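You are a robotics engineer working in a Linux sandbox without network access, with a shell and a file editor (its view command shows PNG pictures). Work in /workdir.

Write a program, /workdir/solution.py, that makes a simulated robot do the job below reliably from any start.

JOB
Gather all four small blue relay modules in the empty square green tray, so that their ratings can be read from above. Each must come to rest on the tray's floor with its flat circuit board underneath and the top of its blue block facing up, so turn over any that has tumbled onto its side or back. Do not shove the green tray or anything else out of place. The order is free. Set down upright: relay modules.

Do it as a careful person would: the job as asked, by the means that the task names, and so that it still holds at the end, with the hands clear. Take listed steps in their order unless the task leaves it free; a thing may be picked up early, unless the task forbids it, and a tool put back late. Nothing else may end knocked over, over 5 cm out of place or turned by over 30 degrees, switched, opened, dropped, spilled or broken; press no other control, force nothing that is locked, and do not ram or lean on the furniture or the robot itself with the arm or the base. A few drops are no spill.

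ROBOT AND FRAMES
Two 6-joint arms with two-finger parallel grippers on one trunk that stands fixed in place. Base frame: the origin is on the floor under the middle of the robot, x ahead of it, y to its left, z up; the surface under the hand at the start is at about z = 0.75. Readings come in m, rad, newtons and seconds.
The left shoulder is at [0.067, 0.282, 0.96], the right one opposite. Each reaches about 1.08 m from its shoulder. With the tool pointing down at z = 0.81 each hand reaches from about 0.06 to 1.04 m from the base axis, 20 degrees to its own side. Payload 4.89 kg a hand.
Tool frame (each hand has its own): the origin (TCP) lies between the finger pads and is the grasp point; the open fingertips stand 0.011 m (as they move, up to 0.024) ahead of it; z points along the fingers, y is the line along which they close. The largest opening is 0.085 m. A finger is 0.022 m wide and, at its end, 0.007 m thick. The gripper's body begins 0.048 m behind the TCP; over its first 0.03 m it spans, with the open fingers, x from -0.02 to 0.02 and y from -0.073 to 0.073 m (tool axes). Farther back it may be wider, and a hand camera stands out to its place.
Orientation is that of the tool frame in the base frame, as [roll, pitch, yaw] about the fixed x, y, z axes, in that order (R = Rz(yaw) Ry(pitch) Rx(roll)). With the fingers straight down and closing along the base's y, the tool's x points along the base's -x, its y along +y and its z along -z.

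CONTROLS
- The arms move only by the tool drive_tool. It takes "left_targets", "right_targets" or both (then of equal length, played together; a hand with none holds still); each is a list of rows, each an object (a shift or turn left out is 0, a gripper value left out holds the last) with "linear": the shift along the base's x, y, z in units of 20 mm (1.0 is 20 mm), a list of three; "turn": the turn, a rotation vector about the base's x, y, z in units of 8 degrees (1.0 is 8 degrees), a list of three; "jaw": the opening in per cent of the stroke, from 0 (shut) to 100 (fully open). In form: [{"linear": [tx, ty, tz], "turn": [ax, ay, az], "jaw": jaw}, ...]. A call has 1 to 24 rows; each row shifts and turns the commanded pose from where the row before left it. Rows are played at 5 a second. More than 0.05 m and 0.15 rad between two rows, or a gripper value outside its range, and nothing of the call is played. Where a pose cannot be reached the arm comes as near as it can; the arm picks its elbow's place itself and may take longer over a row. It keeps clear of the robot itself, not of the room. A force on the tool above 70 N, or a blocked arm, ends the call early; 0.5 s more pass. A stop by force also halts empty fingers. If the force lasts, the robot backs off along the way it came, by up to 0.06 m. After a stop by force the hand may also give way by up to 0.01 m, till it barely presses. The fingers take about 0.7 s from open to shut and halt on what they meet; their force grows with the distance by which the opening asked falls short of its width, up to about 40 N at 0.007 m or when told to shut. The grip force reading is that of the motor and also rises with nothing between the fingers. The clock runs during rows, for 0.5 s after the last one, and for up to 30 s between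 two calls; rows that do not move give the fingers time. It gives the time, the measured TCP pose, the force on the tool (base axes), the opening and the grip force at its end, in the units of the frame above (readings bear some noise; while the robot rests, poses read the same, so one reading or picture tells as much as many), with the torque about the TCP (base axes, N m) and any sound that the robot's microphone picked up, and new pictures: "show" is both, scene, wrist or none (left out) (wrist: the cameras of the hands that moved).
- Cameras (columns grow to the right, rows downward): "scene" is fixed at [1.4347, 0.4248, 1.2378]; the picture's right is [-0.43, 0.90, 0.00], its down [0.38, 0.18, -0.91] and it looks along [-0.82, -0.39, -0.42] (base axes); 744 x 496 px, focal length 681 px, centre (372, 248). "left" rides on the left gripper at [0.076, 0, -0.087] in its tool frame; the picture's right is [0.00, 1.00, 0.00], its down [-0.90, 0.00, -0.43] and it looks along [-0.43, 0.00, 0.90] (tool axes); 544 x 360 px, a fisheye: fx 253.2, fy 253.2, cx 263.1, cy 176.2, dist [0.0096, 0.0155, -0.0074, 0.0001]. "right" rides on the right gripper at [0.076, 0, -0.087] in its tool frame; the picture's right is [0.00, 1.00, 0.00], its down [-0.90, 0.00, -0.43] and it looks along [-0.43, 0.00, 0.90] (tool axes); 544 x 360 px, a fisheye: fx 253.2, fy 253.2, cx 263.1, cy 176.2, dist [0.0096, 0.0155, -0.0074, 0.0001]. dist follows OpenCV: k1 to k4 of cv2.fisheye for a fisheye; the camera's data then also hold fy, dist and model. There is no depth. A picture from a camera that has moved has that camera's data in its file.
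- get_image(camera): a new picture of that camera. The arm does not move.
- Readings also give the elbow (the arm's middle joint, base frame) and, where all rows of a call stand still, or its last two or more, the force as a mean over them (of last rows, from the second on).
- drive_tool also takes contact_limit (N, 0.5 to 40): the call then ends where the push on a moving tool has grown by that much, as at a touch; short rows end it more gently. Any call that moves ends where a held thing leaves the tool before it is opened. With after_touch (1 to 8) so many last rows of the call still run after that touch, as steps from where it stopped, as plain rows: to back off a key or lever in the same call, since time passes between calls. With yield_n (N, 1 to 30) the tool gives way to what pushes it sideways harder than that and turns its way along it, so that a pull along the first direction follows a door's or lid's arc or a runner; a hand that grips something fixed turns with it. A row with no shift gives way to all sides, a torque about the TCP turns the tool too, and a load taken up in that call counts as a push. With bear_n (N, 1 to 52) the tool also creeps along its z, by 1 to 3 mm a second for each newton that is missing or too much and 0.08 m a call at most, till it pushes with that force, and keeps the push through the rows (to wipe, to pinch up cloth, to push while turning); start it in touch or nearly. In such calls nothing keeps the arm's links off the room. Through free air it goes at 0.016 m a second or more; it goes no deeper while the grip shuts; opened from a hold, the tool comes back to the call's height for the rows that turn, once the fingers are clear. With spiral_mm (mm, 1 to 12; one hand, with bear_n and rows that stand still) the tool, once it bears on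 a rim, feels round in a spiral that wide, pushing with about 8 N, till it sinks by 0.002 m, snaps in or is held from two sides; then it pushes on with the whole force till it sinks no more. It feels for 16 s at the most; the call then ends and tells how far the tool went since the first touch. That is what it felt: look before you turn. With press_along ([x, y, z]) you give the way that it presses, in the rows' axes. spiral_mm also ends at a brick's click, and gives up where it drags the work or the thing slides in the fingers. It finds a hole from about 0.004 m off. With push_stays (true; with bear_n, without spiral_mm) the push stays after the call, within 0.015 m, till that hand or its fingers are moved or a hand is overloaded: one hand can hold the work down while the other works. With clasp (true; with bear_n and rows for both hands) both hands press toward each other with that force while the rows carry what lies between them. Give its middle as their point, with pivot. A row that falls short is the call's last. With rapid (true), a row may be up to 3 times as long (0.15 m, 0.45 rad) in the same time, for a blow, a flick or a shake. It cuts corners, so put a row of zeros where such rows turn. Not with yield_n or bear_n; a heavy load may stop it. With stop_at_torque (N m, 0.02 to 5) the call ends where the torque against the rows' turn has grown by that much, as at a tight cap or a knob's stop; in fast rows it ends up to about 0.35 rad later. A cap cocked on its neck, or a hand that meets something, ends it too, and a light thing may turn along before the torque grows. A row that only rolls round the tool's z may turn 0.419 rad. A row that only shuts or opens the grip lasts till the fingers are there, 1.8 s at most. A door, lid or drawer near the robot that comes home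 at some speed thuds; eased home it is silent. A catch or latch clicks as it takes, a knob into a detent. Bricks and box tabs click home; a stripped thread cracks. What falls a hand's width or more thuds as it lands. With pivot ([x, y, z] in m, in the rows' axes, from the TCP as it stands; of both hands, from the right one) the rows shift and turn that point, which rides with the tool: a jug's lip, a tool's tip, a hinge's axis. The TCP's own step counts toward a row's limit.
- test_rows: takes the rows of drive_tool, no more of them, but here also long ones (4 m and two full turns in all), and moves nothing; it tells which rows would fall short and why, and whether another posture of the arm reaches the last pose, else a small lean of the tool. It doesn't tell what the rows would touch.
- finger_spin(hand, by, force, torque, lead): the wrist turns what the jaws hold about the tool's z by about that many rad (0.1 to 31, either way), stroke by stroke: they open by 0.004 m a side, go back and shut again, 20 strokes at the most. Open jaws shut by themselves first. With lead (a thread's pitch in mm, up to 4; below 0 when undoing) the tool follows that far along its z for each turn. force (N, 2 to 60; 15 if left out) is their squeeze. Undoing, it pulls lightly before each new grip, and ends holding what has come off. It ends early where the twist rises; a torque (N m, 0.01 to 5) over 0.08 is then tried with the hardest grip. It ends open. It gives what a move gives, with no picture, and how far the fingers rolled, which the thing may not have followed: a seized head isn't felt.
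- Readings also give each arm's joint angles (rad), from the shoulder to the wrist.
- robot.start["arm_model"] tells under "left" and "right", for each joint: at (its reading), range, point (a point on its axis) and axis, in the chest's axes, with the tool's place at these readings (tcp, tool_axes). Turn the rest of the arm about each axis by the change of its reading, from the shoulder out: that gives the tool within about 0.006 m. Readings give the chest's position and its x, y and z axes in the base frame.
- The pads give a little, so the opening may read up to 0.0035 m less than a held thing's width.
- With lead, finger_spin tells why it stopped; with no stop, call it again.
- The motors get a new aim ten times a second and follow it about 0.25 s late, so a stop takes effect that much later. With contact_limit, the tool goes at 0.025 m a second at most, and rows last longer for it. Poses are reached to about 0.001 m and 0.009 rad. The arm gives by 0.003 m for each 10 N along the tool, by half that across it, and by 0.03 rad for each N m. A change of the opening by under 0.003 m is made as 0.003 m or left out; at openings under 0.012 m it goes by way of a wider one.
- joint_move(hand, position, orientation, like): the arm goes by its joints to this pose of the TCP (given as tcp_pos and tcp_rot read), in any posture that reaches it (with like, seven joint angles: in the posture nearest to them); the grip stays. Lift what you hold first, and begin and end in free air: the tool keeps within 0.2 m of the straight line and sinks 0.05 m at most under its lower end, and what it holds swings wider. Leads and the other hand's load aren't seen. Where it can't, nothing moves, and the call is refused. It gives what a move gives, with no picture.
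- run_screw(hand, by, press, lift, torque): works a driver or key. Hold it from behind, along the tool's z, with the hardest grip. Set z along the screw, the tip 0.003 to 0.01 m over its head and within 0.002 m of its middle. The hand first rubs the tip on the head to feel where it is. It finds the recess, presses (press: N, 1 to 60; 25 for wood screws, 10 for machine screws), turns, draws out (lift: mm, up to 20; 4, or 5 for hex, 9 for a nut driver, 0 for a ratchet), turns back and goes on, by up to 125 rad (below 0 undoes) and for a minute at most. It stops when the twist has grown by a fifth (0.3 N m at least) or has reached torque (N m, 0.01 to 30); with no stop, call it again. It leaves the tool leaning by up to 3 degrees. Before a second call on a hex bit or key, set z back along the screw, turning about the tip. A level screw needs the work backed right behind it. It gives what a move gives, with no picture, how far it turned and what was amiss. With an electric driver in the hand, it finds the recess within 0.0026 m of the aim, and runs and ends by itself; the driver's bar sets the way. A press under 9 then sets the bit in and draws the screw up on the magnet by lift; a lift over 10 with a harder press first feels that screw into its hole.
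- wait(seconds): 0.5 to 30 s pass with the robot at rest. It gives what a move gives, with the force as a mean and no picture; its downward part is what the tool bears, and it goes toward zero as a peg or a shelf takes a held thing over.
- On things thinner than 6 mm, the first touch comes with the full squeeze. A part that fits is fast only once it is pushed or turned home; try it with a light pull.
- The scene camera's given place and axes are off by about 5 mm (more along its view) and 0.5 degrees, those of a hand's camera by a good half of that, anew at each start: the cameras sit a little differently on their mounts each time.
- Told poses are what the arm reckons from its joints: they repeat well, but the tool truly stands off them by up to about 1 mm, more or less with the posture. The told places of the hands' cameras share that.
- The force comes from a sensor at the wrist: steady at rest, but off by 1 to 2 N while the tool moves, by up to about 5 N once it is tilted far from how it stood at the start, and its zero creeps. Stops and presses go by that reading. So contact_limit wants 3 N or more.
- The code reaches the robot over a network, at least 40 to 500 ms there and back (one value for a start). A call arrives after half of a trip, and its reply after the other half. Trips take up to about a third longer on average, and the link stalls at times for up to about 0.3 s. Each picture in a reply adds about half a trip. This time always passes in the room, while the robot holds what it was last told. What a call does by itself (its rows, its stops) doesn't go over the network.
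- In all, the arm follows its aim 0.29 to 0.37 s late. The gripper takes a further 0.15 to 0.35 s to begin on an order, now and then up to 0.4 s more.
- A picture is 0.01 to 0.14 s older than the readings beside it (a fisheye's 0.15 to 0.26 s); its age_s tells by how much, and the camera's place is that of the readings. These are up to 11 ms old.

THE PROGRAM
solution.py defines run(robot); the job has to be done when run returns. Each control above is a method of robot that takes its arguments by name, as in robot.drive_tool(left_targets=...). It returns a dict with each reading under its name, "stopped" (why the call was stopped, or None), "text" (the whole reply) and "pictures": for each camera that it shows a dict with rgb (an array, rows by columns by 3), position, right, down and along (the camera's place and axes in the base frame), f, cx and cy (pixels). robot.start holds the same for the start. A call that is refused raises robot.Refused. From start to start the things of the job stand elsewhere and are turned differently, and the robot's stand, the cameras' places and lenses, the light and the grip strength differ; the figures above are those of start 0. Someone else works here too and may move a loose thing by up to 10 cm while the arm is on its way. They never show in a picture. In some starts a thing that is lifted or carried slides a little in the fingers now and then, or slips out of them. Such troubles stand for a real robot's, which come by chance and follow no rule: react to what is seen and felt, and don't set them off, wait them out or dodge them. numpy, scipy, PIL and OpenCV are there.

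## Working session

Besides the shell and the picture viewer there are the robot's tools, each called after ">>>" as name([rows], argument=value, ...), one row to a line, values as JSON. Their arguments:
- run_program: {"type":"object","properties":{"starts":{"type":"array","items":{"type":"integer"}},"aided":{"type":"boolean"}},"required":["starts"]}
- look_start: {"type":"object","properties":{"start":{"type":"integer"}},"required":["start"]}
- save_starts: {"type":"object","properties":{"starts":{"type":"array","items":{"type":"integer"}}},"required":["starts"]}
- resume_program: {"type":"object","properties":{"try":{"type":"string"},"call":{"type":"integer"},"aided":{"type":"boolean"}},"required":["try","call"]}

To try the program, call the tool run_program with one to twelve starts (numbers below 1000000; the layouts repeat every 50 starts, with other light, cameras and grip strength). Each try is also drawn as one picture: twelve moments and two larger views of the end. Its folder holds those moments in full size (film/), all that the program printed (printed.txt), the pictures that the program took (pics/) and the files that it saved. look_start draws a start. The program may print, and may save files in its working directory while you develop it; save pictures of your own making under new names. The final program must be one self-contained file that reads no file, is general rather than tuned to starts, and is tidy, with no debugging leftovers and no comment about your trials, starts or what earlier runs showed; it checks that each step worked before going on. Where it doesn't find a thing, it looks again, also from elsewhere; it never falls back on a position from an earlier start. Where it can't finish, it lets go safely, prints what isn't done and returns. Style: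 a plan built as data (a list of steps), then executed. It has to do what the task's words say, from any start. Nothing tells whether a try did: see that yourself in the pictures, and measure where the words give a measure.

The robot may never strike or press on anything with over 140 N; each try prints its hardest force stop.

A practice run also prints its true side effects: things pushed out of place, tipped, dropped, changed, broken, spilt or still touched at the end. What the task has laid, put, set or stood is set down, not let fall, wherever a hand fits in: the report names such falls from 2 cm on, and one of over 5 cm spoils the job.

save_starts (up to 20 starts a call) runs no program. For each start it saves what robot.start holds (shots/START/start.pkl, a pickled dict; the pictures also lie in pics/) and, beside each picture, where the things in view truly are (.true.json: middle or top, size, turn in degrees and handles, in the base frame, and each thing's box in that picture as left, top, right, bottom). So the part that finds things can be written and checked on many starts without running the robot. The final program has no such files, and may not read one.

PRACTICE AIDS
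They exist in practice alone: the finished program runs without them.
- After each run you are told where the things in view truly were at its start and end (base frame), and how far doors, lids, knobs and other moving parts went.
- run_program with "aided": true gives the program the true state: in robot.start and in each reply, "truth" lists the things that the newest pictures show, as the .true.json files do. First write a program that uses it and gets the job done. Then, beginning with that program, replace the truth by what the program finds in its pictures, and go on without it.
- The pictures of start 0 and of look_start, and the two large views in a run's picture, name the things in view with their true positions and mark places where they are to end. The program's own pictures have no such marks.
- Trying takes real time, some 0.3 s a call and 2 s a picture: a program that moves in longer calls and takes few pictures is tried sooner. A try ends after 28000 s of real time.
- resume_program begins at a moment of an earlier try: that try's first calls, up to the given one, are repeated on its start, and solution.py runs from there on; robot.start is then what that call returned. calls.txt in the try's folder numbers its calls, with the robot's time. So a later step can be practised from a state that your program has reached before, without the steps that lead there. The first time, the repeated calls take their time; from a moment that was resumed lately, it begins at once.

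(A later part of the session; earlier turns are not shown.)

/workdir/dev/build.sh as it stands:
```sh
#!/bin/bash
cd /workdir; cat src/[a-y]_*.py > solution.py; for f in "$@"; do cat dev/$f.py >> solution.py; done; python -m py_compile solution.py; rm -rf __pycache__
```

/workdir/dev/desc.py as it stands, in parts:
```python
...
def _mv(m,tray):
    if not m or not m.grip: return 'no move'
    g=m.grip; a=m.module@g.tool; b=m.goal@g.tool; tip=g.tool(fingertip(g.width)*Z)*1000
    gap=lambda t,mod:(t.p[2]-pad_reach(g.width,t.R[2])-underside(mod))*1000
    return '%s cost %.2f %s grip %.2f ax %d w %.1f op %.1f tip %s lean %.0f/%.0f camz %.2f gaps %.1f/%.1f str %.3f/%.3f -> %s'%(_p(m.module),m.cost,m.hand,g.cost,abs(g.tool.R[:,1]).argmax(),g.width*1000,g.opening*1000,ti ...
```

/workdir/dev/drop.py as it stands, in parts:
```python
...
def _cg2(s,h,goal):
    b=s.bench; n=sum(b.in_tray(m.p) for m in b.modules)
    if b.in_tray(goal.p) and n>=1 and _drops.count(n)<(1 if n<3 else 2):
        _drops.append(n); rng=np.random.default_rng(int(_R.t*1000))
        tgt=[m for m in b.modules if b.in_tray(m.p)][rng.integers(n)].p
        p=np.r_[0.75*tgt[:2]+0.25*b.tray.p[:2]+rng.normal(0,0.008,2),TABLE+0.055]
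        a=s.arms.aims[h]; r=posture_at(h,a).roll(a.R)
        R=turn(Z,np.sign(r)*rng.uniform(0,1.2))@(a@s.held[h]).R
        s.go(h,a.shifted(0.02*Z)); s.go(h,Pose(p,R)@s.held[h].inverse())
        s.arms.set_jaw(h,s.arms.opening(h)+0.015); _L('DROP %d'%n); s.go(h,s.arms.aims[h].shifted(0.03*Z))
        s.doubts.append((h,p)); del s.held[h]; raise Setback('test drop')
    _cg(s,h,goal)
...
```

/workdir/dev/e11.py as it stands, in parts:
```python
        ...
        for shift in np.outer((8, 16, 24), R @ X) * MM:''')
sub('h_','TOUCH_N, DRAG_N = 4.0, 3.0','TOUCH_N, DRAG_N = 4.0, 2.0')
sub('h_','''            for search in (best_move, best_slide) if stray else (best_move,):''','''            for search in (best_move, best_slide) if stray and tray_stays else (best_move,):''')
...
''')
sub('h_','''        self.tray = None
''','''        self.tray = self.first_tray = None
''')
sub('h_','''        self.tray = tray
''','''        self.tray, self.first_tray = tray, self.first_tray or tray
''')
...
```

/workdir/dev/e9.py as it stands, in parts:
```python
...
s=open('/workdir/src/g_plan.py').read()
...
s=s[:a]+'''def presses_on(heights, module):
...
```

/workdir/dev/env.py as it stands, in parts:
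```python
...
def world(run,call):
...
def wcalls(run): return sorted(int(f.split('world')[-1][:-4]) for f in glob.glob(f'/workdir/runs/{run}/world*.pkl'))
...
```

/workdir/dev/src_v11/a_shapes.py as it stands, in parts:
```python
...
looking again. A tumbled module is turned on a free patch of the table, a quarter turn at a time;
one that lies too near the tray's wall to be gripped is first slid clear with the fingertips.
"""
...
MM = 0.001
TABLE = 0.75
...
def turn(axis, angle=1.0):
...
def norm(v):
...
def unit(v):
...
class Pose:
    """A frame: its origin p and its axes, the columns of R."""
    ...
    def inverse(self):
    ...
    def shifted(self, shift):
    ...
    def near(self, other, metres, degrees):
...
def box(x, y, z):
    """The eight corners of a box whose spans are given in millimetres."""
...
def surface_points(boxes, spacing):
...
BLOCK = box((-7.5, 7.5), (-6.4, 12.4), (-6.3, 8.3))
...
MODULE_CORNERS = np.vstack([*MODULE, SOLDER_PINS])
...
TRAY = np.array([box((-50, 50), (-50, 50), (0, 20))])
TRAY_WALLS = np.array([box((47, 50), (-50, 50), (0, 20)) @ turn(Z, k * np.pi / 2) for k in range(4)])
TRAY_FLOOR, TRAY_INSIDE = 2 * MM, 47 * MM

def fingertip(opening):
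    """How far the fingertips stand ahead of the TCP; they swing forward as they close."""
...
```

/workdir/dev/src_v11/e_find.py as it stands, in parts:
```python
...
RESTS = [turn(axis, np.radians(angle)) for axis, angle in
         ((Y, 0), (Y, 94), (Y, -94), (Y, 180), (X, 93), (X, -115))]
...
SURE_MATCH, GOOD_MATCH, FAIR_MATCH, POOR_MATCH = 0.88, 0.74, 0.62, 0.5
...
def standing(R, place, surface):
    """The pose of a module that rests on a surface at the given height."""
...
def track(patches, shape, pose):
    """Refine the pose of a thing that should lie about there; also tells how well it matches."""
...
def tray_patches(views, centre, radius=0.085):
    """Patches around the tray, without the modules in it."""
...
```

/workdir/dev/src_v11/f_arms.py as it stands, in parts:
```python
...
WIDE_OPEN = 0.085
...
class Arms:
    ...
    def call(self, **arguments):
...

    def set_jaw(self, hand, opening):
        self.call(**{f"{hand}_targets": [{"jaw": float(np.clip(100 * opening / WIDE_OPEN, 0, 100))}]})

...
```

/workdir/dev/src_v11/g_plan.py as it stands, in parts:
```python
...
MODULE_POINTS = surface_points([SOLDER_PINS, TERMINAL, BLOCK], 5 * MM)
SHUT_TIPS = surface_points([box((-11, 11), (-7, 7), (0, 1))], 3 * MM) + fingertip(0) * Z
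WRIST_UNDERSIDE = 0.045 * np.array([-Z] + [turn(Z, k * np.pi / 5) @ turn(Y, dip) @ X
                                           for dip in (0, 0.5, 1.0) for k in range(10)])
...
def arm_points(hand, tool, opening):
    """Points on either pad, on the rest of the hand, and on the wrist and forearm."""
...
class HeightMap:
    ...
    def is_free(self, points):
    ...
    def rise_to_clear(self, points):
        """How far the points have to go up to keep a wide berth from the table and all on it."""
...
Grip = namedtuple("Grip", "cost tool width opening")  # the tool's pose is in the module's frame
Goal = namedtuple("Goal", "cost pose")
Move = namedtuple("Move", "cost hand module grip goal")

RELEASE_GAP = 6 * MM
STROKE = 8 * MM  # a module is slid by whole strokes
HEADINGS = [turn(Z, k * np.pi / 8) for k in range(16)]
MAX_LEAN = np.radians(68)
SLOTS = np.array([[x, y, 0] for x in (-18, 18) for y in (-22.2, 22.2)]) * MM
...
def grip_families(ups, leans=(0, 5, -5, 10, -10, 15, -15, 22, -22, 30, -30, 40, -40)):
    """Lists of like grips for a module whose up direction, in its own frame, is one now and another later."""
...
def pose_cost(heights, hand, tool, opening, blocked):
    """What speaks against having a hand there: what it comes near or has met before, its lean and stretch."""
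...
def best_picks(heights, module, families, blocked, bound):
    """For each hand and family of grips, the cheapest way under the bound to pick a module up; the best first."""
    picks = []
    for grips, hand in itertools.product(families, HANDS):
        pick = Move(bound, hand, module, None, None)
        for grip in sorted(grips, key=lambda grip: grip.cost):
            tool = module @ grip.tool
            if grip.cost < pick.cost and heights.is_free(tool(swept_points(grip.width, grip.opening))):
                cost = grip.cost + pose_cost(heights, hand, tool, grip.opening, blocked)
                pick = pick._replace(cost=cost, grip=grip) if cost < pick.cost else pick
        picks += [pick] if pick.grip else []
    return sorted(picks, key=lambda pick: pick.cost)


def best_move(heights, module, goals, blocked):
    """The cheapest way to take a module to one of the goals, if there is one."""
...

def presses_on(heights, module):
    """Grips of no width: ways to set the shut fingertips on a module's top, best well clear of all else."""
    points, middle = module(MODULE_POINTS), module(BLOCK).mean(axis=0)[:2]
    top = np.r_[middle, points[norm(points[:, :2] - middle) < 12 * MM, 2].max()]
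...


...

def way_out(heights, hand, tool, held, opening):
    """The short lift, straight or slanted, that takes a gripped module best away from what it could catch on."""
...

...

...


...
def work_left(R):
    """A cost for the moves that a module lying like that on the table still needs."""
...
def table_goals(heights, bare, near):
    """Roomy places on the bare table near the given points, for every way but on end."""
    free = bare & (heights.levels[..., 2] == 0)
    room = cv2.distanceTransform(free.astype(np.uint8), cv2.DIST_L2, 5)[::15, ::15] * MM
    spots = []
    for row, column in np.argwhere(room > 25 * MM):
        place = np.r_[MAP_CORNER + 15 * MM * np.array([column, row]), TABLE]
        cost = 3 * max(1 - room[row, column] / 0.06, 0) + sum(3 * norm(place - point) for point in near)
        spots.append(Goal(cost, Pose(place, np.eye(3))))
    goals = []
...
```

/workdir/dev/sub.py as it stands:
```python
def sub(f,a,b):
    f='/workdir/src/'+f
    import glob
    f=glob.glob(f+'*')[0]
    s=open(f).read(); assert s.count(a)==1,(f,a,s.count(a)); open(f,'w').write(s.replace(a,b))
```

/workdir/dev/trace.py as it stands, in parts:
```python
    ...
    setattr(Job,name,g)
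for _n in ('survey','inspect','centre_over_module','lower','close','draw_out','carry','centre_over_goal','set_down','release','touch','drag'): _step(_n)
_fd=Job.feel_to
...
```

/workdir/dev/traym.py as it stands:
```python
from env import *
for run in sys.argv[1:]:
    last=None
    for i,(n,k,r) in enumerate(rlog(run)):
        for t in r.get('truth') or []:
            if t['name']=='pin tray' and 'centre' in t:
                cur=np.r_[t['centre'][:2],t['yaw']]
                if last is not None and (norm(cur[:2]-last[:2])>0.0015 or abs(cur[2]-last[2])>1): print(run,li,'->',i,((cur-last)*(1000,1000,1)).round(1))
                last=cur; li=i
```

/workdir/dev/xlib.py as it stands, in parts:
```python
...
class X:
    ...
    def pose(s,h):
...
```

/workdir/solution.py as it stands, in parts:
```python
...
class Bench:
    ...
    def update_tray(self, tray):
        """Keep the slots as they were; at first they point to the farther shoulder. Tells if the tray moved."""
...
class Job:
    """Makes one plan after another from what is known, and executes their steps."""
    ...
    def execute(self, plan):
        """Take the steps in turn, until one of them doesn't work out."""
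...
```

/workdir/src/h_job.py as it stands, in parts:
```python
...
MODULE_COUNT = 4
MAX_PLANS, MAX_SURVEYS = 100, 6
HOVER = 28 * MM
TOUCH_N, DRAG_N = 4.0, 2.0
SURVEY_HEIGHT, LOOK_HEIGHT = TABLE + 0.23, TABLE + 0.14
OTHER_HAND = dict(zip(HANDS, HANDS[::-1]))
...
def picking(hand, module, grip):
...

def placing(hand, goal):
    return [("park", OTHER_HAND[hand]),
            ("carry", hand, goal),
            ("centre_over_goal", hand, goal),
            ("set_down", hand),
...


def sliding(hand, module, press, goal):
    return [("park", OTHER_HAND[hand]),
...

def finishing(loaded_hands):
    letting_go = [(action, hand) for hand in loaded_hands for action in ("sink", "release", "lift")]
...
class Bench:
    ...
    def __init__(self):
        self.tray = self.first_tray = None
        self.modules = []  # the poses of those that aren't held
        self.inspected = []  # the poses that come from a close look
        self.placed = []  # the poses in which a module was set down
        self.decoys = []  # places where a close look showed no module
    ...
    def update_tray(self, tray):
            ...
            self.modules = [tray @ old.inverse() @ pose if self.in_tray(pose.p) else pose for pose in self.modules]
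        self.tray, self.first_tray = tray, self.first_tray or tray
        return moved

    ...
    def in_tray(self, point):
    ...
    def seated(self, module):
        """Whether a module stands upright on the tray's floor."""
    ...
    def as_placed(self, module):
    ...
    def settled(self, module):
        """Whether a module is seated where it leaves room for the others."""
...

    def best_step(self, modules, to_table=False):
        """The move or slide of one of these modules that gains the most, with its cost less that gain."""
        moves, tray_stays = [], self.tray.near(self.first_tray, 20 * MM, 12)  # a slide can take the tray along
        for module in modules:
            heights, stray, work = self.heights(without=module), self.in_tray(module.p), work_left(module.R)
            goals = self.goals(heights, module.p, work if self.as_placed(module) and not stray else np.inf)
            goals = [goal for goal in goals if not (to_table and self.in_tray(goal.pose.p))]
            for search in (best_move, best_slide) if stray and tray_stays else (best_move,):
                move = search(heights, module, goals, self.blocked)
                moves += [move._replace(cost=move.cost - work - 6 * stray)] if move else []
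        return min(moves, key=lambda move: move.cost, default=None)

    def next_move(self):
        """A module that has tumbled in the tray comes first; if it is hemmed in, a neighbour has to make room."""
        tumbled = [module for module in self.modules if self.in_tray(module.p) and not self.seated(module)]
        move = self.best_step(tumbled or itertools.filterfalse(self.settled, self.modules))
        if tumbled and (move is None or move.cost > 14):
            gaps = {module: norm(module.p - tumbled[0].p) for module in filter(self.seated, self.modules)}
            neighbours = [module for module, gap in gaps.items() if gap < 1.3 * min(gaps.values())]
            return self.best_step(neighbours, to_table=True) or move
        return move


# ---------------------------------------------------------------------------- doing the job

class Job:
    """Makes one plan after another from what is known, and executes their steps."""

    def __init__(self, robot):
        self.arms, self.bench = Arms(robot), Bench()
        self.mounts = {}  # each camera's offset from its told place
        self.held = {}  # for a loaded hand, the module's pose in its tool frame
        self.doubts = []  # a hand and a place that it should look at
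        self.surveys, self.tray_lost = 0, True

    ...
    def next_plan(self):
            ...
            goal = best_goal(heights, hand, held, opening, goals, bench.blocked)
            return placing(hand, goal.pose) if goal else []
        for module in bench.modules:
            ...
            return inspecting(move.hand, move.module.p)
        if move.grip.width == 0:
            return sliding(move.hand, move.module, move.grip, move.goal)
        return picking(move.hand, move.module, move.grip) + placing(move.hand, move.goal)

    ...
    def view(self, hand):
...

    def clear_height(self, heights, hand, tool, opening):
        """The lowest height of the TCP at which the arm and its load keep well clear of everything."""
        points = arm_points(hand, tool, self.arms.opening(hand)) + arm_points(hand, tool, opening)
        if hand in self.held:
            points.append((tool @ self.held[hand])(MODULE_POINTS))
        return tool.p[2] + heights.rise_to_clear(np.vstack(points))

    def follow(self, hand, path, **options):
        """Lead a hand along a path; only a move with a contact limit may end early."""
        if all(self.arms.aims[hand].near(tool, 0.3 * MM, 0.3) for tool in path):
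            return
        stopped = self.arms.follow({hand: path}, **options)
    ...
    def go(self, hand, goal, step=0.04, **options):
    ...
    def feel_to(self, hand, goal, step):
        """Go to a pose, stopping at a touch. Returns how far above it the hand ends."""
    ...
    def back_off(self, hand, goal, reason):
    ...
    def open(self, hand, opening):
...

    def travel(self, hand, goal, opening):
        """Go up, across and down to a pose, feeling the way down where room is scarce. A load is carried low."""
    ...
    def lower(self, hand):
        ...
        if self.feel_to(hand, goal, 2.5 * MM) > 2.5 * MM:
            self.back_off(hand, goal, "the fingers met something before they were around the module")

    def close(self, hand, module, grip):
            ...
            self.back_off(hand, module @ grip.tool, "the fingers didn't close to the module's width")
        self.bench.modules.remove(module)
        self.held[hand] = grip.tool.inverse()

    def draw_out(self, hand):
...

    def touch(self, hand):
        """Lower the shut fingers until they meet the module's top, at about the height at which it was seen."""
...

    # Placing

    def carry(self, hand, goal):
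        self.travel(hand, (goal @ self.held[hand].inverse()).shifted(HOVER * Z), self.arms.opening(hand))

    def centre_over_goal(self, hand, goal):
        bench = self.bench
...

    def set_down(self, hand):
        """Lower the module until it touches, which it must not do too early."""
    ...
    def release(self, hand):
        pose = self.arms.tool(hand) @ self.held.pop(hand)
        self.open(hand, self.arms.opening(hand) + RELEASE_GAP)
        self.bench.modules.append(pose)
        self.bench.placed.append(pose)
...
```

```bash
cd /workdir/dev; cat > e14.py <<'E'
from sub import sub
import re,glob
def cut(f,a,b,new):
    f=glob.glob('/workdir/src/'+f+'*')[0]; s=open(f).read(); i=s.index(a); j=s.index(b,i); open(f,'w').write(s[:i]+new+s[j:])
sub('a_','is first slid clear with the fingertips.','is first slid clear with a fingertip.')
sub('a_','TRAY_FLOOR, TRAY_INSIDE = 2 * MM, 47 * MM','TRAY_FLOOR, TRAY_INSIDE, TRAY_OUTSIDE = 2 * MM, 47 * MM, 50 * MM')
sub('g_','SHUT_TIPS = surface_points([box((-11, 11), (-7, 7), (0, 1))], 3 * MM) + fingertip(0) * Z\n','')
sub('g_','Move = namedtuple("Move", "cost hand module grip goal")','Move = namedtuple("Move", "cost hand module grip goal is_slide", defaults=(None, None, False))')
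sub('g_','Move(bound, hand, module, None, None)','Move(bound, hand, module)')
sub('g_','STROKE = 8 * MM  # a module is slid by whole strokes\n','STROKE = 4 * MM  # a module is slid by whole strokes of the fingers\nSTANDOFF = 3 * MM  # before a slide, the fingers stop this far from the module and the tray\n')
cut('g_','def presses_on(','def way_out(','''def straddles(module, tray, way):
    """Ways to set one fingertip on a module and the other lower down, outside the tray's wall that lies that way."""
    points, middle = module(MODULE_POINTS), module(BLOCK).mean(axis=0)[:2]
    top = np.r_[middle, points[norm(points[:, :2] - middle) < 12 * MM, 2].max()]
    to_wall, across = (tray.p - top) @ way + TRAY_OUTSIDE, np.cross(Z, way)
    if to_wall < 40 * MM:
        return
    opening = min(to_wall, WIDE_OPEN)
    R = turn(across, np.arctan2(top[2] - TABLE - 12 * MM, opening)) @ np.column_stack([across, way, -Z])
    place = top + (to_wall - opening + STANDOFF) * way + R @ (0, opening / 2, -fingertip(opening))
    for aside, roll in itertools.product(range(-8, 9, 2), (0, np.pi)):
        tool = Pose(place + aside * MM * across, R @ turn(Z, roll))
        yield Grip((aside / 7) ** 2, module.inverse() @ tool, opening, opening)


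def best_slide(heights, module, goals, blocked, tray):
    """The cheapest way to drag a hemmed-in module to where it is easy to grip, with the cost of the move from there."""
    core = module(MODULE_POINTS * (0.65, 0.85, 0.65))
    from_above = list(grip_families(module.R[[2, 2]], leans=[0]))
    best, bound = None, 25.0
    for way in (tray.R @ axis for axis in (X, Y, -X, -Y)):
        for start in best_picks(heights, module, [list(straddles(module, tray, way))], blocked, 15)[:1]:
            tool, opening = module @ start.grip.tool, start.grip.opening
            for distance in STROKE * np.arange(2, 7):
                if not heights.is_free(core + distance * way):
                    break
                end, narrower = module.shifted(distance * way), opening - distance
                after = tool.shifted(distance / 2 * way + (fingertip(narrower) - fingertip(opening)) * Z)
                cost = 1 + 50 * distance + max(start.cost, pose_cost(heights, start.hand, after, narrower, []))
                for pick in best_picks(heights, end, from_above, [], bound - cost)[:1]:
                    best, bound = start._replace(cost=cost, goal=end, is_slide=True), cost + pick.cost
    onward = best and best_move(heights, best.goal, goals, blocked)
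    return onward and best._replace(cost=best.cost + onward.cost)


''')
sub('g_','''    """Roomy places on the bare table near the given points, for every way but on end."""
    free = bare & (heights.levels[..., 2] == 0)
    room = cv2.distanceTransform(free.astype(np.uint8), cv2.DIST_L2, 5)[::15, ::15] * MM
''','''    """Roomy places on the bare table, near the given points and far from its edge, for every way but on end."""
    free = (bare & (heights.levels[..., 2] == 0)).astype(np.uint8)
    if not free.any():
        return []
    table = cv2.fillConvexPoly(free.copy(), cv2.convexHull(cv2.findNonZero(free)), 1)
    room, to_edge = (cv2.distanceTransform(mask, cv2.DIST_L2, 5)[::15, ::15] * MM for mask in (free, table))
    costs = 3 * np.maximum(1 - room / 0.06, 0) + 4 * np.maximum(1 - to_edge / 0.13, 0)
''')
sub('g_','''        cost = 3 * max(1 - room[row, column] / 0.06, 0) + sum(3 * norm(place - point) for point in near)
''','''        cost = costs[row, column] + sum(3 * norm(place - point) for point in near)
''')
cut('h_','def sliding(','def finishing(','''def sliding(hand, module, straddle, goal):
    return [("park", OTHER_HAND[hand]),
            ("travel", hand, (module @ straddle.tool).shifted((HOVER + STANDOFF) * Z), straddle.opening),
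            ("centre_over_tray", hand, module.p),
            ("lower", hand),
            ("touch", hand, unit(goal.p - module.p)),
            ("drag", hand, goal.p - module.p),
            ("loosen", hand),
            ("lift", hand),
            ("inspect", hand, goal.p)]


''')
sub('h_','("centre_over_goal", hand, goal),','("centre_over_tray", hand, goal.p),')
cut('h_','    def touch(','    # Placing','''    def touch(self, hand, way):
        """Bring the outer finger up to the tray's wall, and the inner one down on the module."""
        poised = self.arms.aims[hand].shifted(-STANDOFF * way)
        self.bench.blocked.append(poised)  # should the module not follow, another way will be tried
        self.go(hand, poised)
        if self.feel_to(hand, poised.shifted(-(STANDOFF + 7 * MM) * Z), 1.5 * MM) < MM:
            self.back_off(hand, poised, "the fingertip didn't meet the module's top")

    def drag(self, hand, shift):
        """Close bit by bit: the inner finger draws the module along while the outer one keeps the tray in place."""
        arms = self.arms
        for _ in range(round(norm(shift) / STROKE)):
            wanted = arms.opening(hand) - STROKE
            arms.set_jaw(hand, wanted, bear_n=DRAG_N)
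            if arms.opening(hand) > wanted + STROKE / 2:
                break
            self.go(hand, arms.aims[hand].shifted(STROKE / 2 * unit(shift)), bear_n=DRAG_N)

''')
cut('h_','    def centre_over_goal(','    def set_down','''    def centre_over_tray(self, hand, place):
        """Before work at a place in the tray, check where the tray stands and follow it."""
        tray, aim = self.bench.tray, self.arms.aims[hand]
        if self.bench.in_tray(place):
            seen, match = track(tray_patches([self.view(hand)], tray.p), TRAY, tray)
            if match < GOOD_MATCH or not seen.near(tray, 14 * MM, 5):
                self.back_off(hand, Pose(place, aim.R), "the tray doesn't show where it was")
            self.go(hand, seen @ tray.inverse() @ aim)

''')
sub('h_','''        self.open(hand, self.arms.opening(hand) + RELEASE_GAP)
        self.bench.modules''','''        self.loosen(hand)
        self.bench.modules''')
sub('h_','''    def travel(self''','''    def loosen(self, hand):
        self.open(hand, self.arms.opening(hand) + RELEASE_GAP)

    def travel(self''')
sub('h_','TOUCH_N, DRAG_N = 4.0, 2.0','TOUCH_N, DRAG_N = 4.0, 3.0')
sub('h_','before they were around the module','on their way down to the module')
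sub('f_','''    def set_jaw(self, hand, opening):
        self.call(**{f"{hand}_targets": [{"jaw": float(np.clip(100 * opening / WIDE_OPEN, 0, 100))}]})''','''    def set_jaw(self, hand, opening, **options):
        self.call(**{f"{hand}_targets": [{"jaw": float(np.clip(100 * opening / WIDE_OPEN, 0, 100))}]}, **options)''')
# giving up, making room
sub('h_','MAX_PLANS, MAX_SURVEYS = 100, 6','MAX_PLANS, MAX_SURVEYS, MAX_ATTEMPTS = 100, 6, 6')
sub('h_','        self.tray = self.first_tray = None\n','        self.tray = None\n')
sub('h_','        self.tray, self.first_tray = tray, self.first_tray or tray\n','        self.tray = tray\n')
sub('h_','''        self.placed = []  #''','''        self.attempted = []  # the poses from which a module was to be moved
        self.placed = []  #''')
cut('h_','    def best_step(','# ---------------------------------------------------------------------------- doing','''    def best_step(self, modules, to_table=False):
        """The move or slide of one of these modules that gains the most, with its cost less that gain."""
        moves = []
        for module in modules:
            heights, stray, work = self.heights(without=module), self.in_tray(module.p), work_left(module.R)
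            goals = self.goals(heights, module.p, work if self.as_placed(module) and not stray else np.inf)
            goals = [goal for goal in goals if not (to_table and self.in_tray(goal.pose.p))]
            ways = [best_move(heights, module, goals, self.blocked),
                    stray and best_slide(heights, module, goals, self.blocked, self.tray)]
            moves += [move._replace(cost=move.cost - work - 6 * stray) for move in ways if move]
        return min(moves, key=lambda move: move.cost, default=None)

    def making_room(self, module, movable, cost):
        """The move of a seated neighbour out of the tray, if it is such neighbours that make a module cost so much."""
        cleared = copy.copy(self)
        cleared.modules = list(itertools.filterfalse(self.seated, self.modules))
        gaps = {other: norm(other.p - module.p) for other in filter(self.seated, movable)}
        unhindered = gaps and cleared.best_step([module])
        if not unhindered or unhindered.cost > cost - 6:
            return None
        return self.best_step([other for other, gap in gaps.items() if gap < 1.3 * min(gaps.values())], to_table=True)

    def next_move(self):
        """A module that has tumbled in the tray comes first; one that won't budge is left in the end."""
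        movable = [module for module in self.modules
                   if sum(module.near(pose, 8 * MM, 30) for pose in self.attempted) < MAX_ATTEMPTS]
        tumbled = [module for module in movable if self.in_tray(module.p) and not self.seated(module)]
        move = self.best_step(tumbled)
        if tumbled and (move is None or move.cost > 14):
            move = self.making_room(tumbled[0], movable, move.cost if move else np.inf) or move
        return move or self.best_step([module for module in movable if not (module in tumbled or self.settled(module))])


''')
sub('h_','''        if move.grip.width == 0:
''','''        bench.attempted.append(move.module)
        if move.is_slide:
''')
cut('h_','    def clear_height(','    def follow(','''    def clear_height(self, heights, hand, tool, opening):
        """The lowest height of the TCP at which the arm keeps well clear of everything; a load may come nearer."""
        points = arm_points(hand, tool, self.arms.opening(hand))
        if hand in self.held:
            load = np.vstack([*points[:2], (tool @ self.held[hand])(MODULE_POINTS)])
            points[:2] = [load + 10 * MM * Z]
        else:
            points += arm_points(hand, tool, opening)
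        return tool.p[2] + heights.rise_to_clear(np.vstack(points))

''')
E
python e14.py && ./build.sh && grep -n "def track" -A22 ../src/*.py | cut -d- -f3- | head -40; grep -n "def over_tray" -A4 ../src/*.py; cat t49.py t48.py | head -80
```

```text
../src/e_find.py:219:def track(patches, shape, pose):
    """Refine the pose of a thing that should lie about there; also tells how well it matches."""
    pose, _ = fit_pose(patches, shape, pose, SLIDING, rounds=16)
    return pose, match_of(patches, pose(shape))


def tray_patches(views, centre, radius=0.085):
    """Patches around the tray, without the modules in it."""
    patches = [Patch(view, centre, radius, greenness, outline_only=True) for view in views]
    for patch in patches:
        patch.usable &= ~grown(blueness(blurred(patch.view.rgb[patch.window], 1)) > 0.5, 2)
    return patches


def find_tray(views):
    for point, showing in coloured_spots(views, greenness, 80 * MM, [TABLE + 10 * MM])[:5]:
        centre = point - 10 * MM * Z
        showing = spread_views(showing, centre + TRAY, 4)
        if showing:
            headings = [turn(Z, k * np.pi / 36) for k in range(18)]
            _, pose = rough_poses(tray_patches(showing, centre, 0.12), TRAY, centre, headings)[0]
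            pose = Pose(np.r_[pose.p[:2], TABLE], pose.R)
            pose, match = track(tray_patches(showing, pose.p), TRAY, pose)
../src/e_find.py:39:def over_tray(tray, point):
../src/e_find.py-40-    return tray is not None and within(tray, TRAY, 10 * MM, np.r_[point[:2], TABLE])
../src/e_find.py-41-
../src/e_find.py-42-
../src/e_find.py-43-def boxes_of(poses):
from env import *
ims=[]
for run,c in [('021_start215',790),('021_start216',735)]:
  B=world(run,c); B.first_tray=B.tray; print(run,c,_mv(B.next_move(),B.tray))
  V,_=rviews(run); W=[v for v in V if v.call<=c][-4:]
  ims.append(np.hstack([crop(v,B.tray.p,r=75,k=2) for v in W]))
cv2.imwrite('/workdir/pics/b.png',np.vstack(ims)[...,::-1])
from env import *
ims=[]
for run,c in [('021_start215',790),('021_start216',735)]:
  B=world(run,c); B.first_tray=B.tray; print(run,c)
  print('  ',[_p(B.tray.inverse()@m) for m in B.modules])
  for m in B.modules:
    if B.in_tray(m.p):
        H=B.heights(without=m); G=B.goals(H,m.p)
        print(_p(B.tray.inverse()@m))
        t=time.time(); mv=best_move(H,m,G,[]); print('   move',_mv(mv,B.tray)[40:],'%.0fs'%(time.time()-t))
        pr=best_picks(H, m, [list(presses_on(H, m))], [], 100); print('   press',[(round(p.cost,1),round(p.grip.cost,1)) for p in pr])
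        t=time.time(); mv=best_slide(H,m,G,[]); print('   slide',_mv(mv,B.tray)[40:],'%.0fs'%(time.time()-t))
  V,_=rviews(run); W=[v for v in V if v.call<=c][-4:]
  ims.append(np.hstack([crop(v,B.tray.p,r=75,k=2) for v in W]))
cv2.imwrite('pics/b.png',np.vstack(ims)[...,::-1])
```

```bash
cd /workdir/dev; cat >> sub.py <<'E'
def cut(f,a,b,new):
    import glob
    f=glob.glob('/workdir/src/'+f+'*')[0]; s=open(f).read(); i=s.index(a); j=s.index(b,i); open(f,'w').write(s[:i]+new+s[j:])
E
cat > e15.py <<'E'
from sub import *
cut('h_','def placing(','def finishing(','''def placing(hand, goal, held, in_tray):
    above = (goal @ held.inverse()).shifted(HOVER * Z)
    return [("park", OTHER_HAND[hand]),
            ("travel", hand, above, 0),
            ("centre_over_tray" if in_tray else "go", hand, above),
            ("set_down", hand),
            ("release", hand),
            ("lift", hand),
            ("inspect", hand, goal.p)]


def sliding(hand, module, straddle, goal):
    above = (module @ straddle.tool).shifted((HOVER + STANDOFF) * Z)
    return [("park", OTHER_HAND[hand]),
            ("travel", hand, above, straddle.opening),
            ("centre_over_tray", hand, above),
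            ("lower", hand),
            ("touch", hand, unit(goal.p - module.p)),
            ("drag", hand, goal.p - module.p),
            ("loosen", hand),
            ("lift", hand),
            ("inspect", hand, goal.p)]


''')
cut('h_','    def carry(','    def set_down','''    def centre_over_tray(self, hand, above):
        tray = self.bench.tray
        seen, match = track(tray_patches([self.view(hand)], tray.p), TRAY, tray)
        if match < GOOD_MATCH or not seen.near(tray, 14 * MM, 5):
            self.back_off(hand, above.shifted(-HOVER * Z), "the tray doesn't show where it was")
        self.go(hand, seen @ tray.inverse() @ above)

''')
sub('h_','return placing(hand, goal.pose) if goal else []','return placing(hand, goal.pose, held, bench.in_tray(goal.pose.p)) if goal else []')
sub('h_','''        return picking(move.hand, move.module, move.grip) + placing(move.hand, move.goal)''','''        return (picking(move.hand, move.module, move.grip)
                + placing(move.hand, move.goal, move.grip.tool.inverse(), bench.in_tray(move.goal.p)))''')
sub('h_','''        self.bench.modules.remove(module)
''','''        self.bench.modules.remove(module)
        self.bench.attempted.remove(module)
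''')
sub('h_','# the poses from which a module was to be moved','# a module\'s pose for each attempt that hasn\'t got hold of it')
sub('h_','= 100, 6, 6','= 100, 6, 8')
s=open('trace.py').read().replace("'carry','centre_over_goal'","'centre_over_tray'"); open('trace.py','w').write(s)
s=open('drop.py').read().replace('centre_over_goal','centre_over_tray').replace("if b.in_tray(goal.p) and n>=1","if h in s.held and n>=1"); open('drop.py','w').write(s)
s=open('desc.py').read().replace("return '%s cost","return ('SLIDE ' if m.is_slide else '')+'%s cost"); open('desc.py','w').write(s)
E
python e15.py; ./build.sh
cat > t52.py <<'E'
from env import *
from multiprocessing import Pool
def go(a):
    run,rest,quarter,xy,slots=a
    B=world(run,wcalls(run)[0]); B.modules=[]
    R=turn(Z,quarter*np.pi/2)@RESTS[rest]; m=standing(R,np.zeros(3),TRAY_FLOOR); C=m(MODULE_CORNERS)
    sh=np.array([(0.0467-C[:,k].max() if xy[k]==1 else -0.0467-C[:,k].min() if xy[k]==-1 else xy[k]) for k in (0,1)]+[0])
    m=B.tray@m.shifted(sh)
    B.modules=[m]+[B.tray@standing(np.eye(3),SLOTS[k],TRAY_FLOOR) for k in slots]
    t=time.process_time(); mv=B.next_move()
    return '%s rest %d q%d %s n%s: '%(run[4:],rest,quarter,xy,slots)+('none' if not mv else '%s %s cost %.1f %s %s'%('own' if mv.module is m else 'NEIGHBOUR','slide' if mv.is_slide else 'move',mv.cost,mv.hand,(B.tray.R.T@(mv.goal.p-m.p)*1000).round()[:2] if mv.is_slide else ''))+' %.0fs'%(time.process_time()-t)
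rng=np.random.default_rng(1); runs=[r.split('/')[-1] for r in sorted(glob.glob('/workdir/runs/0[12][901]_start2??'))]
A=[]
for i in range(48):
    k=rng.integers(4); sg=np.sign(SLOTS[k]).astype(int); xy=[int(sg[0]),int(sg[1])]
    if rng.random()<0.4: j=rng.integers(2); xy[j]=round(float(sg[j]*rng.uniform(0.017,0.022)),3)
    others=[int(j) for j in rng.permutation([j for j in range(4) if j!=k])[:rng.integers(4)]]
    A.append((runs[i%len(runs)],int(rng.integers(1,4)),int(rng.integers(4)),xy,others))
with Pool(4) as P:
    for r in P.imap(go,A): print(r)
E
nproc; time OMP_NUM_THREADS=1 python t52.py
```

```text
2
start203 rest 3 q0 [-1, 1] n[3, 0, 2]: own slide cost 2.8 left [20. -0.] 7s
start204 rest 2 q2 [-1, 1] n[3]: own slide cost -2.0 left [ -0. -24.] 5s
start206 rest 2 q3 [1, -0.02] n[1]: own move cost -1.4 left  6s
start208 rest 2 q1 [-1, -1] n[]: own slide cost 1.6 left [ 0. 24.] 7s
start210 rest 2 q0 [0.021, 1] n[0]: own move cost -0.3 left  6s
start213 rest 2 q3 [1, 1] n[1]: own slide cost 1.1 left [  0. -24.] 6s
start201 rest 2 q2 [-0.02, 1] n[]: own move cost -1.1 right  6s
start209 rest 3 q2 [-1, 1] n[]: own slide cost 1.7 left [24. -0.] 7s
start217 rest 2 q3 [0.02, 1] n[]: own slide cost 1.5 left [ -0. -24.] 7s
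start218 rest 2 q3 [-1, 1] n[2, 3]: own slide cost 1.7 left [  0. -24.] 6s
start219 rest 3 q0 [1, 0.02] n[2, 0, 1]: own slide cost 3.1 left [-20.   0.] 9s
start200 rest 3 q3 [1, -0.017] n[0, 3]: own move cost 0.1 left  8s
start214 rest 1 q3 [1, 1] n[1, 0, 2]: own slide cost 3.4 left [ -0. -16.] 7s
start215 rest 1 q1 [1, -1] n[1, 3, 0]: own slide cost 3.9 left [-0. 16.] 6s
start216 rest 1 q1 [-1, -1] n[]: own slide cost 0.7 left [-0. 24.] 6s
start251 rest 1 q1 [-1, 1] n[0, 2, 3]: own slide cost 2.5 left [  0. -20.] 6s
start203 rest 3 q0 [1, -1] n[0]: own slide cost 3.0 left [-20.   0.] 7s
start204 rest 1 q0 [1, -0.018] n[1, 3, 0]: own slide cost 2.6 left [-20.  -0.] 7s
start206 rest 3 q2 [1, 0.019] n[]: own slide cost 2.0 left [-24.   0.] 8s
start208 rest 2 q0 [-1, -0.018] n[1]: own slide cost 1.5 left [24.  0.] 7s
start210 rest 2 q3 [-1, 0.021] n[]: own move cost -0.4 left  5s
start213 rest 2 q3 [1, 1] n[0]: own slide cost 1.1 left [  0. -24.] 6s
start201 rest 1 q0 [1, -0.018] n[3]: own slide cost 2.2 left [-24.  -0.] 7s
start209 rest 3 q0 [1, 1] n[2, 1]: own slide cost 3.1 left [-20.   0.] 7s
start217 rest 2 q0 [-1, -1] n[2, 1]: own slide cost 2.4 left [20. -0.] 6s
start218 rest 1 q1 [1, -1] n[0]: own slide cost 1.6 left [-0. 24.] 6s
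start219 rest 3 q1 [0.018, -1] n[3]: own slide cost -4.6 left [-16.  -0.] 6s
start200 rest 1 q3 [1, 1] n[2, 1, 0]: own slide cost 3.6 left [ -0. -16.] 7s
start214 rest 3 q2 [1, -1] n[1, 0, 3]: own slide cost 3.0 left [-20.   0.] 7s
start215 rest 1 q3 [-1, 0.019] n[3]: own move cost -2.3 left  6s
start216 rest 3 q3 [1, -1] n[0, 1, 3]: own slide cost 3.0 left [-0. 20.] 7s
start251 rest 2 q3 [0.019, -1] n[1]: own slide cost 1.2 left [ 0. 24.] 7s
start203 rest 3 q1 [1, 1] n[]: own slide cost 1.7 left [ -0. -24.] 7s
start204 rest 3 q3 [1, 1] n[0]: own slide cost 1.4 left [ -0. -24.] 7s
start206 rest 1 q0 [-1, -1] n[3, 2]: own slide cost -0.5 left [-0. 24.] 5s
start208 rest 3 q3 [-1, 1] n[0, 2, 3]: own slide cost 2.7 left [ -0. -20.] 7s
start210 rest 2 q1 [1, 1] n[0]: own slide cost 1.5 left [  0. -24.] 6s
start213 rest 1 q2 [1, -0.019] n[3, 0, 1]: own slide cost 3.1 left [-16.   0.] 7s
start201 rest 3 q1 [1, -1] n[3]: own slide cost -3.3 left [-24.  -0.] 5s
start209 rest 1 q2 [-0.018, -1] n[2, 3, 1]: own move cost -1.5 left  7s
start217 rest 1 q0 [-1, -1] n[2]: own slide cost 1.8 left [16. -0.] 6s
start218 rest 2 q0 [-1, 0.018] n[]: own slide cost 1.9 left [24. -0.] 7s
start219 rest 3 q0 [-1, 1] n[2]: own slide cost 1.9 left [24.  0.] 7s
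start200 rest 3 q3 [1, -1] n[3]: own slide cost -3.9 left [-24.   0.] 5s
start214 rest 1 q2 [-1, 0.02] n[2, 0, 3]: own slide cost 2.4 left [20. -0.] 7s
start215 rest 2 q0 [1, 0.018] n[2, 1]: own slide cost 1.9 left [-20.   0.] 7s
start216 rest 3 q3 [-1, -0.02] n[3, 1]: own slide cost -6.6 left [24. -0.] 6s
start251 rest 2 q2 [-0.018, 1] n[]: own move cost -2.4 left  5s
real	2m37.450s
user	5m10.282s
sys	0m0.579s
```

```bash
cd /workdir/dev; ./build.sh desc trace rec
```

```text
(no output)
```

>>> resume_program(try="027_start26", call=176, aided=true)

```text
start 26: the program ran to its end; ended at 1019 s after 395 calls; force stops 0; side effects: none; picture: runs/031_start26/film.png
truly, at the start (base frame, m): relay module middle [0.877, -0.283, 0.762], turned -51.0 degrees; pin tray top [0.7, 0.106, 0.752], turned -135.0 degrees; relay module middle [0.642, -0.025, 0.758], turned -139.0 degrees; relay module middle [0.78, 0.212, 0.759], turned -154.0 degrees; relay module middle [0.68, -0.003, 0.759], turned -130.0 degrees; fuse carrier middle [0.673, -0.248, 0.813], turned -135.0 degrees; pulse dial middle [0.639, -0.201, 0.805], turned to -60.0 degrees (shut -120.0, open 120.0); fire button middle [0.663, -0.164, 0.797], slid to -0.0 (shut 0.0, open 0.002); pliers handle middle [0.642, -0.339, 0.755], turned to 0.0 degrees (shut 0.0, open 30.0); auto switch middle [0.688, -0.139, 0.8], turned to 8.0 degrees (shut 8.0, open -8.0); usb cable middle [0.696, -0.389, 0.782]; long-nose pliers middle [0.61, -0.351, 0.755], turned 139.0 degrees; coil driver middle [0.689, -0.18, 0.781], turned -135.0 degrees; driver power plug middle [0.762, -0.162, 0.817], turned -135.0 degrees; two-pin connector middle [0.677, -0.381, 0.752], turned -136.0 degrees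; arm switch middle [0.712, -0.115, 0.8], turned to 8.0 degrees (shut 8.0, open -8.0)
truly, at the end (base frame, m): relay module middle [0.704, 0.137, 0.761], turned -45.0 degrees; pin tray top [0.702, 0.107, 0.752], turned -135.0 degrees; relay module middle [0.73, 0.111, 0.761], turned -45.0 degrees; relay module middle [0.699, 0.081, 0.761], turned 135.0 degrees; relay module middle [0.674, 0.105, 0.761], turned -45.0 degrees; taped coil middle [0.553, -0.625, 0.789], turned -98.0 degrees; sensor wire middle [0.496, -0.428, 0.754]; sensor wire middle [0.504, -0.428, 0.755]; sensor wire middle [0.617, -0.646, 0.792]; sensor wire middle [0.616, -0.659, 0.791]; coil lead middle [0.525, -0.415, 0.754]; coil lead middle [0.513, -0.408, 0.752]; charcoal track curve middle [0.631, -0.507, 0.783], turned -135.0 degrees; speckled track curve middle [0.589, -0.759, 0.787], turned -135.0 degrees; jumper wire middle [0.692, -0.64, 0.796]; usb plug middle [0.669, -0.565, 0.759], turned 5.0 degrees
truly, parts that move: pulse dial turns from -120 (shut) to 120 (open) degrees: -60 at the start, -60 to -60 on the way, -60 at the end; fire button slides from 0 (shut) to 2 (open) mm: -0 at the start, -0 to -0 on the way, -0 at the end; pliers handle turns from 0 (shut) to 30 (open) degrees: 0 at the start, 0 to 0 on the way, 0 at the end; auto switch turns from 8 (shut) to -8 (open) degrees: 8 at the start, 8 to 8 on the way, 8 at the end; arm switch turns from 8 (shut) to -8 (open) degrees: 8 at the start, 8 to 8 on the way, 8 at the end; volts dial turns from -120 (shut) to 120 (open) degrees: 0 at the start, 0 to 0 on the way, 0 at the end; supply power switch turns from 8 (shut) to -8 (open) degrees: 8 at the start, 8 to 8 on the way, 8 at the end; front long box flap turns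 from 0 (shut) to 190 (open) degrees: 229 at the start, 229 to 229 on the way, 229 at the end
travel: the module slipped out of the fingers
travel: the module slipped out of the fingers
travel: the module slipped out of the fingers
All four relay modules stand upright in the tray.
```

```bash
cd /workdir/dev; grep -v -E 'feel|module_at|track' ../runs/031_start26/notes.txt | cut -c1-210 | head -60; OMP_NUM_THREADS=1 python traym.py 031_start26
```

```text
  85   382    mount_offset [ 1.6 -0.3 -2.1]
  85   382    mount_offset [-0.6 -2.1  4.3]
 101   438 inspect left tcp [0.7359 0.0337 0.8901] w 85.0 F [0.1, -0.3, 0.9] 
 101   438 MOVE SLIDE (0.7060 0.0620 0.7601 yawY 135.5 tilt 94) cost -3.04 left grip 0.73 ax 1 w 79.6 op 79.6 tip [ -6.  -39.7   6.2] lean 5/5 camz 0.00 gaps 9.4/9.4 str 0.643/0.650 -> (0.0358 -0.0066 0.0101 ya
 107   456 centre_over_tray left tcp [0.7311 0.0961 0.809 ] w 80.2 F [-0.4, -0.2, 0.4] 
 108   460 lower left tcp [0.7309 0.0965 0.7814] w 80.2 F [0.1, -0.4, 1.0] 
 110   464 touch left tcp [0.7292 0.0948 0.7767] w 80.2 F [-0.4, -0.3, 1.8] stop
 120   479 drag left tcp [0.7359 0.1012 0.7823] w 63.6 F [-0.8, -1.2, 3.6] 
 137   501 inspect left tcp [0.737  0.0341 0.8898] w 85.0 F [0.3, -0.6, 0.4] 
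 137   501 MOVE (0.7177 0.0719 0.7601 yawY 136.3 tilt 94) cost -5.17 left grip 6.03 ax 1 w 30.3 op 37.3 tip [-3.1 -2.7  0.2] lean 57/37 camz 0.84 gaps 1.9/2.2 str 0.472/0.549 -> (0.7200 -0.0200 0.7587 yawY -60.
 145   525 centre_over_module left tcp [0.7052 0.0873 0.804 ] w 37.1 F [-0.3, -1.0, 0.6] 
 146   529 lower left tcp [0.7049 0.0882 0.7766] w 37.1 F [-0.1, -0.7, 0.3] 
 147   531 close left tcp [0.705  0.0884 0.7766] w 30.9 F [0.0, -1.0, 0.4] 
 148   533 draw_out left tcp [0.6944 0.0997 0.7908] w 30.9 F [0.3, -0.6, -0.1] 
 165   558 inspect left tcp [0.6858 0.1031 0.9134] w 85.0 F [0.5, -0.6, 0.1] 
 165   558 MOVE (0.7353 0.0148 0.7587 yawY 18.9 tilt 0) cost -5.22 left grip 0.02 ax 0 w 15.0 op 30.0 tip [ 0.   3.  -2.5] lean 0/0 camz 0.00 gaps 6.2/6.2 str 0.677/0.614 -> (0.0180 -0.0222 0.0107 yawY 180.0 ti
 172   580 centre_over_module left tcp [0.7342 0.016  0.8086] w 30.3 F [0.3, -0.2, 0.7] 
 173   584 lower left tcp [0.7342 0.016  0.7808] w 30.3 F [0.1, -0.4, 0.9] 
 174   586 close left tcp [0.7342 0.0159 0.7811] w 15.6 F [0.0, -0.4, 0.8] 
 175   588 draw_out left tcp [0.7341 0.0158 0.7946] w 15.6 F [0.0, -0.4, 0.1] 
 182   599 centre_over_tray left tcp [0.697  0.0788 0.8105] w 15.3 F [0.3, -0.3, -0.1] 
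 184   606 set_down left tcp [0.6971 0.0787 0.783 ] w 15.3 F [0.3, -0.4, 0.7] 
 185   608 release left tcp [0.6971 0.0787 0.783 ] w 21.1 F [0.1, -0.2, 0.5] 
 200   627 inspect left tcp [0.6639 0.1792 0.8903] w 85.0 F [0.1, -0.5, 0.7] 
 200   627 MOVE (0.8765 -0.2831 0.7607 yawY -51.0 tilt 0) cost -3.37 right grip 0.92 ax 0 w 15.0 op 30.0 tip [ 0.  -4.1 -3.4] lean 5/5 camz -0.09 gaps 4.4/4.4 str 0.695/0.716 -> (-0.0180 0.0222 0.0107 yawY -0.0
 215   659 inspect right tcp [ 0.932  -0.3427  0.8899] w 85.0 F [-0.3, 0.2, 0.1] 
 215   659 MOVE (0.8764 -0.2816 0.7606 yawY -51.3 tilt 0) cost -2.93 right grip 0.92 ax 0 w 15.0 op 30.0 tip [ 0.  -4.1 -3.4] lean 5/5 camz -0.09 gaps 4.4/4.4 str 0.696/0.716 -> (-0.0180 0.0222 0.0107 yawY -0.0
 222   680 centre_over_module right tcp [ 0.8712 -0.286   0.8092] w 30.3 F [-0.1, 0.0, 0.3] 
 223   684 lower right tcp [ 0.8715 -0.2864  0.7819] w 30.3 F [0.0, 0.1, 0.6] 
 224   686 close right tcp [ 0.8714 -0.2864  0.7819] w 15.6 F [0.3, 0.1, 0.6] 
 225   688 draw_out right tcp [ 0.8584 -0.2961  0.7959] w 15.6 F [0.5, 0.2, -0.1] 
 232   702 centre_over_tray right tcp [0.7004 0.1323 0.8097] w 15.3 F [0.2, 0.2, 0.3] 
 234   708 set_down right tcp [0.6999 0.1324 0.7808] w 15.3 F [-0.2, 0.0, 0.7] 
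 235   710 release right tcp [0.6999 0.1324 0.7808] w 21.8 F [-0.2, 0.2, 0.5] 
 250   730 inspect right tcp [0.6243 0.1328 0.8896] w 85.0 F [0.3, 0.2, 0.3] 
 250   730 MOVE (0.6416 -0.0257 0.7581 yawY 40.9 tilt 94) cost -2.75 right grip 5.26 ax 1 w 30.3 op 45.3 tip [ 4.3 -2.7 -0.7] lean 57/37 camz 0.84 gaps 3.2/1.3 str 0.427/0.282 -> (0.5400 -0.1550 0.7587 yawY -15
 263   755 inspect right tcp [0.5671 0.0075 0.8896] w 85.0 F [-0.1, 0.3, 0.2] 
 263   755 MOVE (0.6421 -0.0253 0.7581 yawY 40.3 tilt 94) cost -2.75 right grip 5.26 ax 1 w 30.3 op 45.3 tip [ 4.3 -2.7 -0.7] lean 57/37 camz 0.84 gaps 3.2/1.3 str 0.428/0.544 -> (0.7200 -0.0200 0.7587 yawY 180
 271   778 centre_over_module right tcp [ 0.6292 -0.0388  0.8032] w 45.2 F [0.2, 0.0, 1.1] 
 272   781 lower right tcp [ 0.6294 -0.0387  0.7755] w 45.2 F [0.7, 0.8, 1.6] 
 273   784 close right tcp [ 0.6294 -0.0387  0.7755] w 30.9 F [1.0, 0.7, 1.8] 
 274   786 draw_out right tcp [ 0.6295 -0.0386  0.7894] w 30.9 F [0.2, 0.5, 0.8] 
 294   816 inspect right tcp [ 0.7925 -0.0554  0.9268] w 85.0 F [0.1, 0.4, 0.2] 
 294   816 MOVE (0.7104 -0.0200 0.7581 yawY -135.8 tilt 94) cost -1.08 left grip 5.26 ax 1 w 30.3 op 45.3 tip [ 4.3 -2.7 -0.7] lean 57/37 camz 0.84 gaps 3.2/1.3 str 0.771/0.566 -> (0.7200 -0.0200 0.7587 yawY 18
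 305   845 centre_over_module left tcp [ 0.7225 -0.0039  0.8039] w 45.2 F [-0.8, 0.1, 1.1] 
 306   849 lower left tcp [ 0.7221 -0.004   0.7761] w 45.2 F [-1.0, 0.6, 1.6] 
 307   851 close left tcp [ 0.7221 -0.0041  0.7763] w 30.9 F [-0.9, 0.1, 1.8] 
 308   853 draw_out left tcp [ 0.7224 -0.0041  0.7897] w 30.9 F [-1.3, -0.2, 0.9] 
 315   870 set_down left tcp [ 0.702  -0.0177  0.7781] w 30.9 F [0.7, -0.9, 0.8] 
 316   872 release left tcp [ 0.702  -0.0177  0.778 ] w 36.4 F [1.0, -1.0, 0.2] 
 331   892 inspect left tcp [0.6945 0.0574 0.9256] w 84.7 F [0.3, -0.5, 0.7] 
 331   892 MOVE (0.7219 -0.0189 0.7587 yawY 179.5 tilt 0) cost -4.75 left grip 0.02 ax 0 w 15.0 op 30.0 tip [ 0.   3.  -2.5] lean 0/0 camz 0.00 gaps 6.2/6.2 str 0.687/0.631 -> (0.0180 0.0222 0.0107 yawY 0.0 til
 338   912 centre_over_module left tcp [ 0.7217 -0.0246  0.808 ] w 29.6 F [0.1, -0.2, 0.9] 
 339   916 lower left tcp [ 0.7218 -0.0248  0.7807] w 29.6 F [0.3, -0.5, 1.0] 
 340   918 close left tcp [ 0.7219 -0.0248  0.7807] w 15.3 F [0.1, -0.5, 0.7] 
 341   920 draw_out left tcp [ 0.7217 -0.0249  0.7942] w 15.3 F [0.3, -0.3, 0.1] 
 359   944 inspect left tcp [ 0.7531 -0.0539  0.9135] w 85.0 F [0.0, -0.3, 0.1] 
 359   944 MOVE (0.7215 -0.0004 0.7587 yawY -139.4 tilt 0) cost -4.79 left grip 0.02 ax 0 w 15.0 op 30.0 tip [ 0.   3.  -2.5] lean 0/0 camz 0.00 gaps 6.2/6.2 str 0.678/0.631 -> (0.0180 0.0222 0.0107 yawY 0.0 ti
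 367   962 centre_over_module left tcp [ 0.725  -0.0026  0.8082] w 29.6 F [0.2, -0.2, 0.8] 
 368   966 lower left tcp [ 0.7253 -0.0026  0.7808] w 29.6 F [0.2, -0.2, 1.1] 
```

```bash
cd /workdir; cat > dev/s_g2.py <<'E'

def run(robot):
    job=Job(robot); arms=job.arms; b=job.bench; h='left'
    R0=np.array([[0.05,-0.69,-0.72],[-0.05,-0.72,0.69],[-1,0,-0.07]]); R0=Rotation.from_matrix(R0).as_matrix()
    b.update_tray(Pose(np.array([.7,.106,TABLE]),turn(Z,np.pi/4)))
    u,v=turn(Z,np.pi/4).T[:2]
    def tr(tag=''):
        T=[t for t in robot.get_image(camera='scene')['truth'] if 'centre' in t and (t['name']=='pin tray' or t['name']=='relay module' and norm((b.tray.p-t['centre'])[:2])<0.08)]
        t=[t for t in T if t['name']=='pin tray'][0]; b.update_tray(Pose(np.r_[t['centre'][:2],TABLE],turn(Z,np.radians(t['yaw']))))
        m=[t for t in T if t['tilt']>20][0]; d=m['centre']-b.tray.p
        print(tag,'tray',t['centre'][:2],t['yaw'],'mod %.0f %.0f'%(d@u*1000,d@v*1000),m['yaw'],m['tilt'],'w',arms.opening(h))
        return Pose(np.array(m['centre']),turn(Z,np.radians(m['yaw']+45))@R0)
    m=tr()
    for way,n in [(v,6),(u,6),(u,6),(v,6),(v,6),(v,2),(u,2),(-v,6),(v,6),(-v,4),(v,4),(-u,5)]:
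        b.modules=[m]; H=b.heights(without=m)
        P=[p for p in best_picks(H,m,[list(straddles(m,b.tray,way))],[],60) if p.hand==h]
        if not P: print('no straddle'); continue
        g=P[0].grip
        job.execute([s if s[0]!='centre_over_tray' else ('go',*s[1:]) for s in sliding(h,m,g,m.shifted(n*STROKE*way))[1:-1]])
        m=tr('%s n%d c%.1f'%((way@np.c_[u,v]).round(),n,P[0].cost))
E
dev/build.sh s_g2; sed -i 's/if to_wall < 40 \* MM:/if to_wall < 10 * MM:/' solution.py
```

```text
(no output)
```

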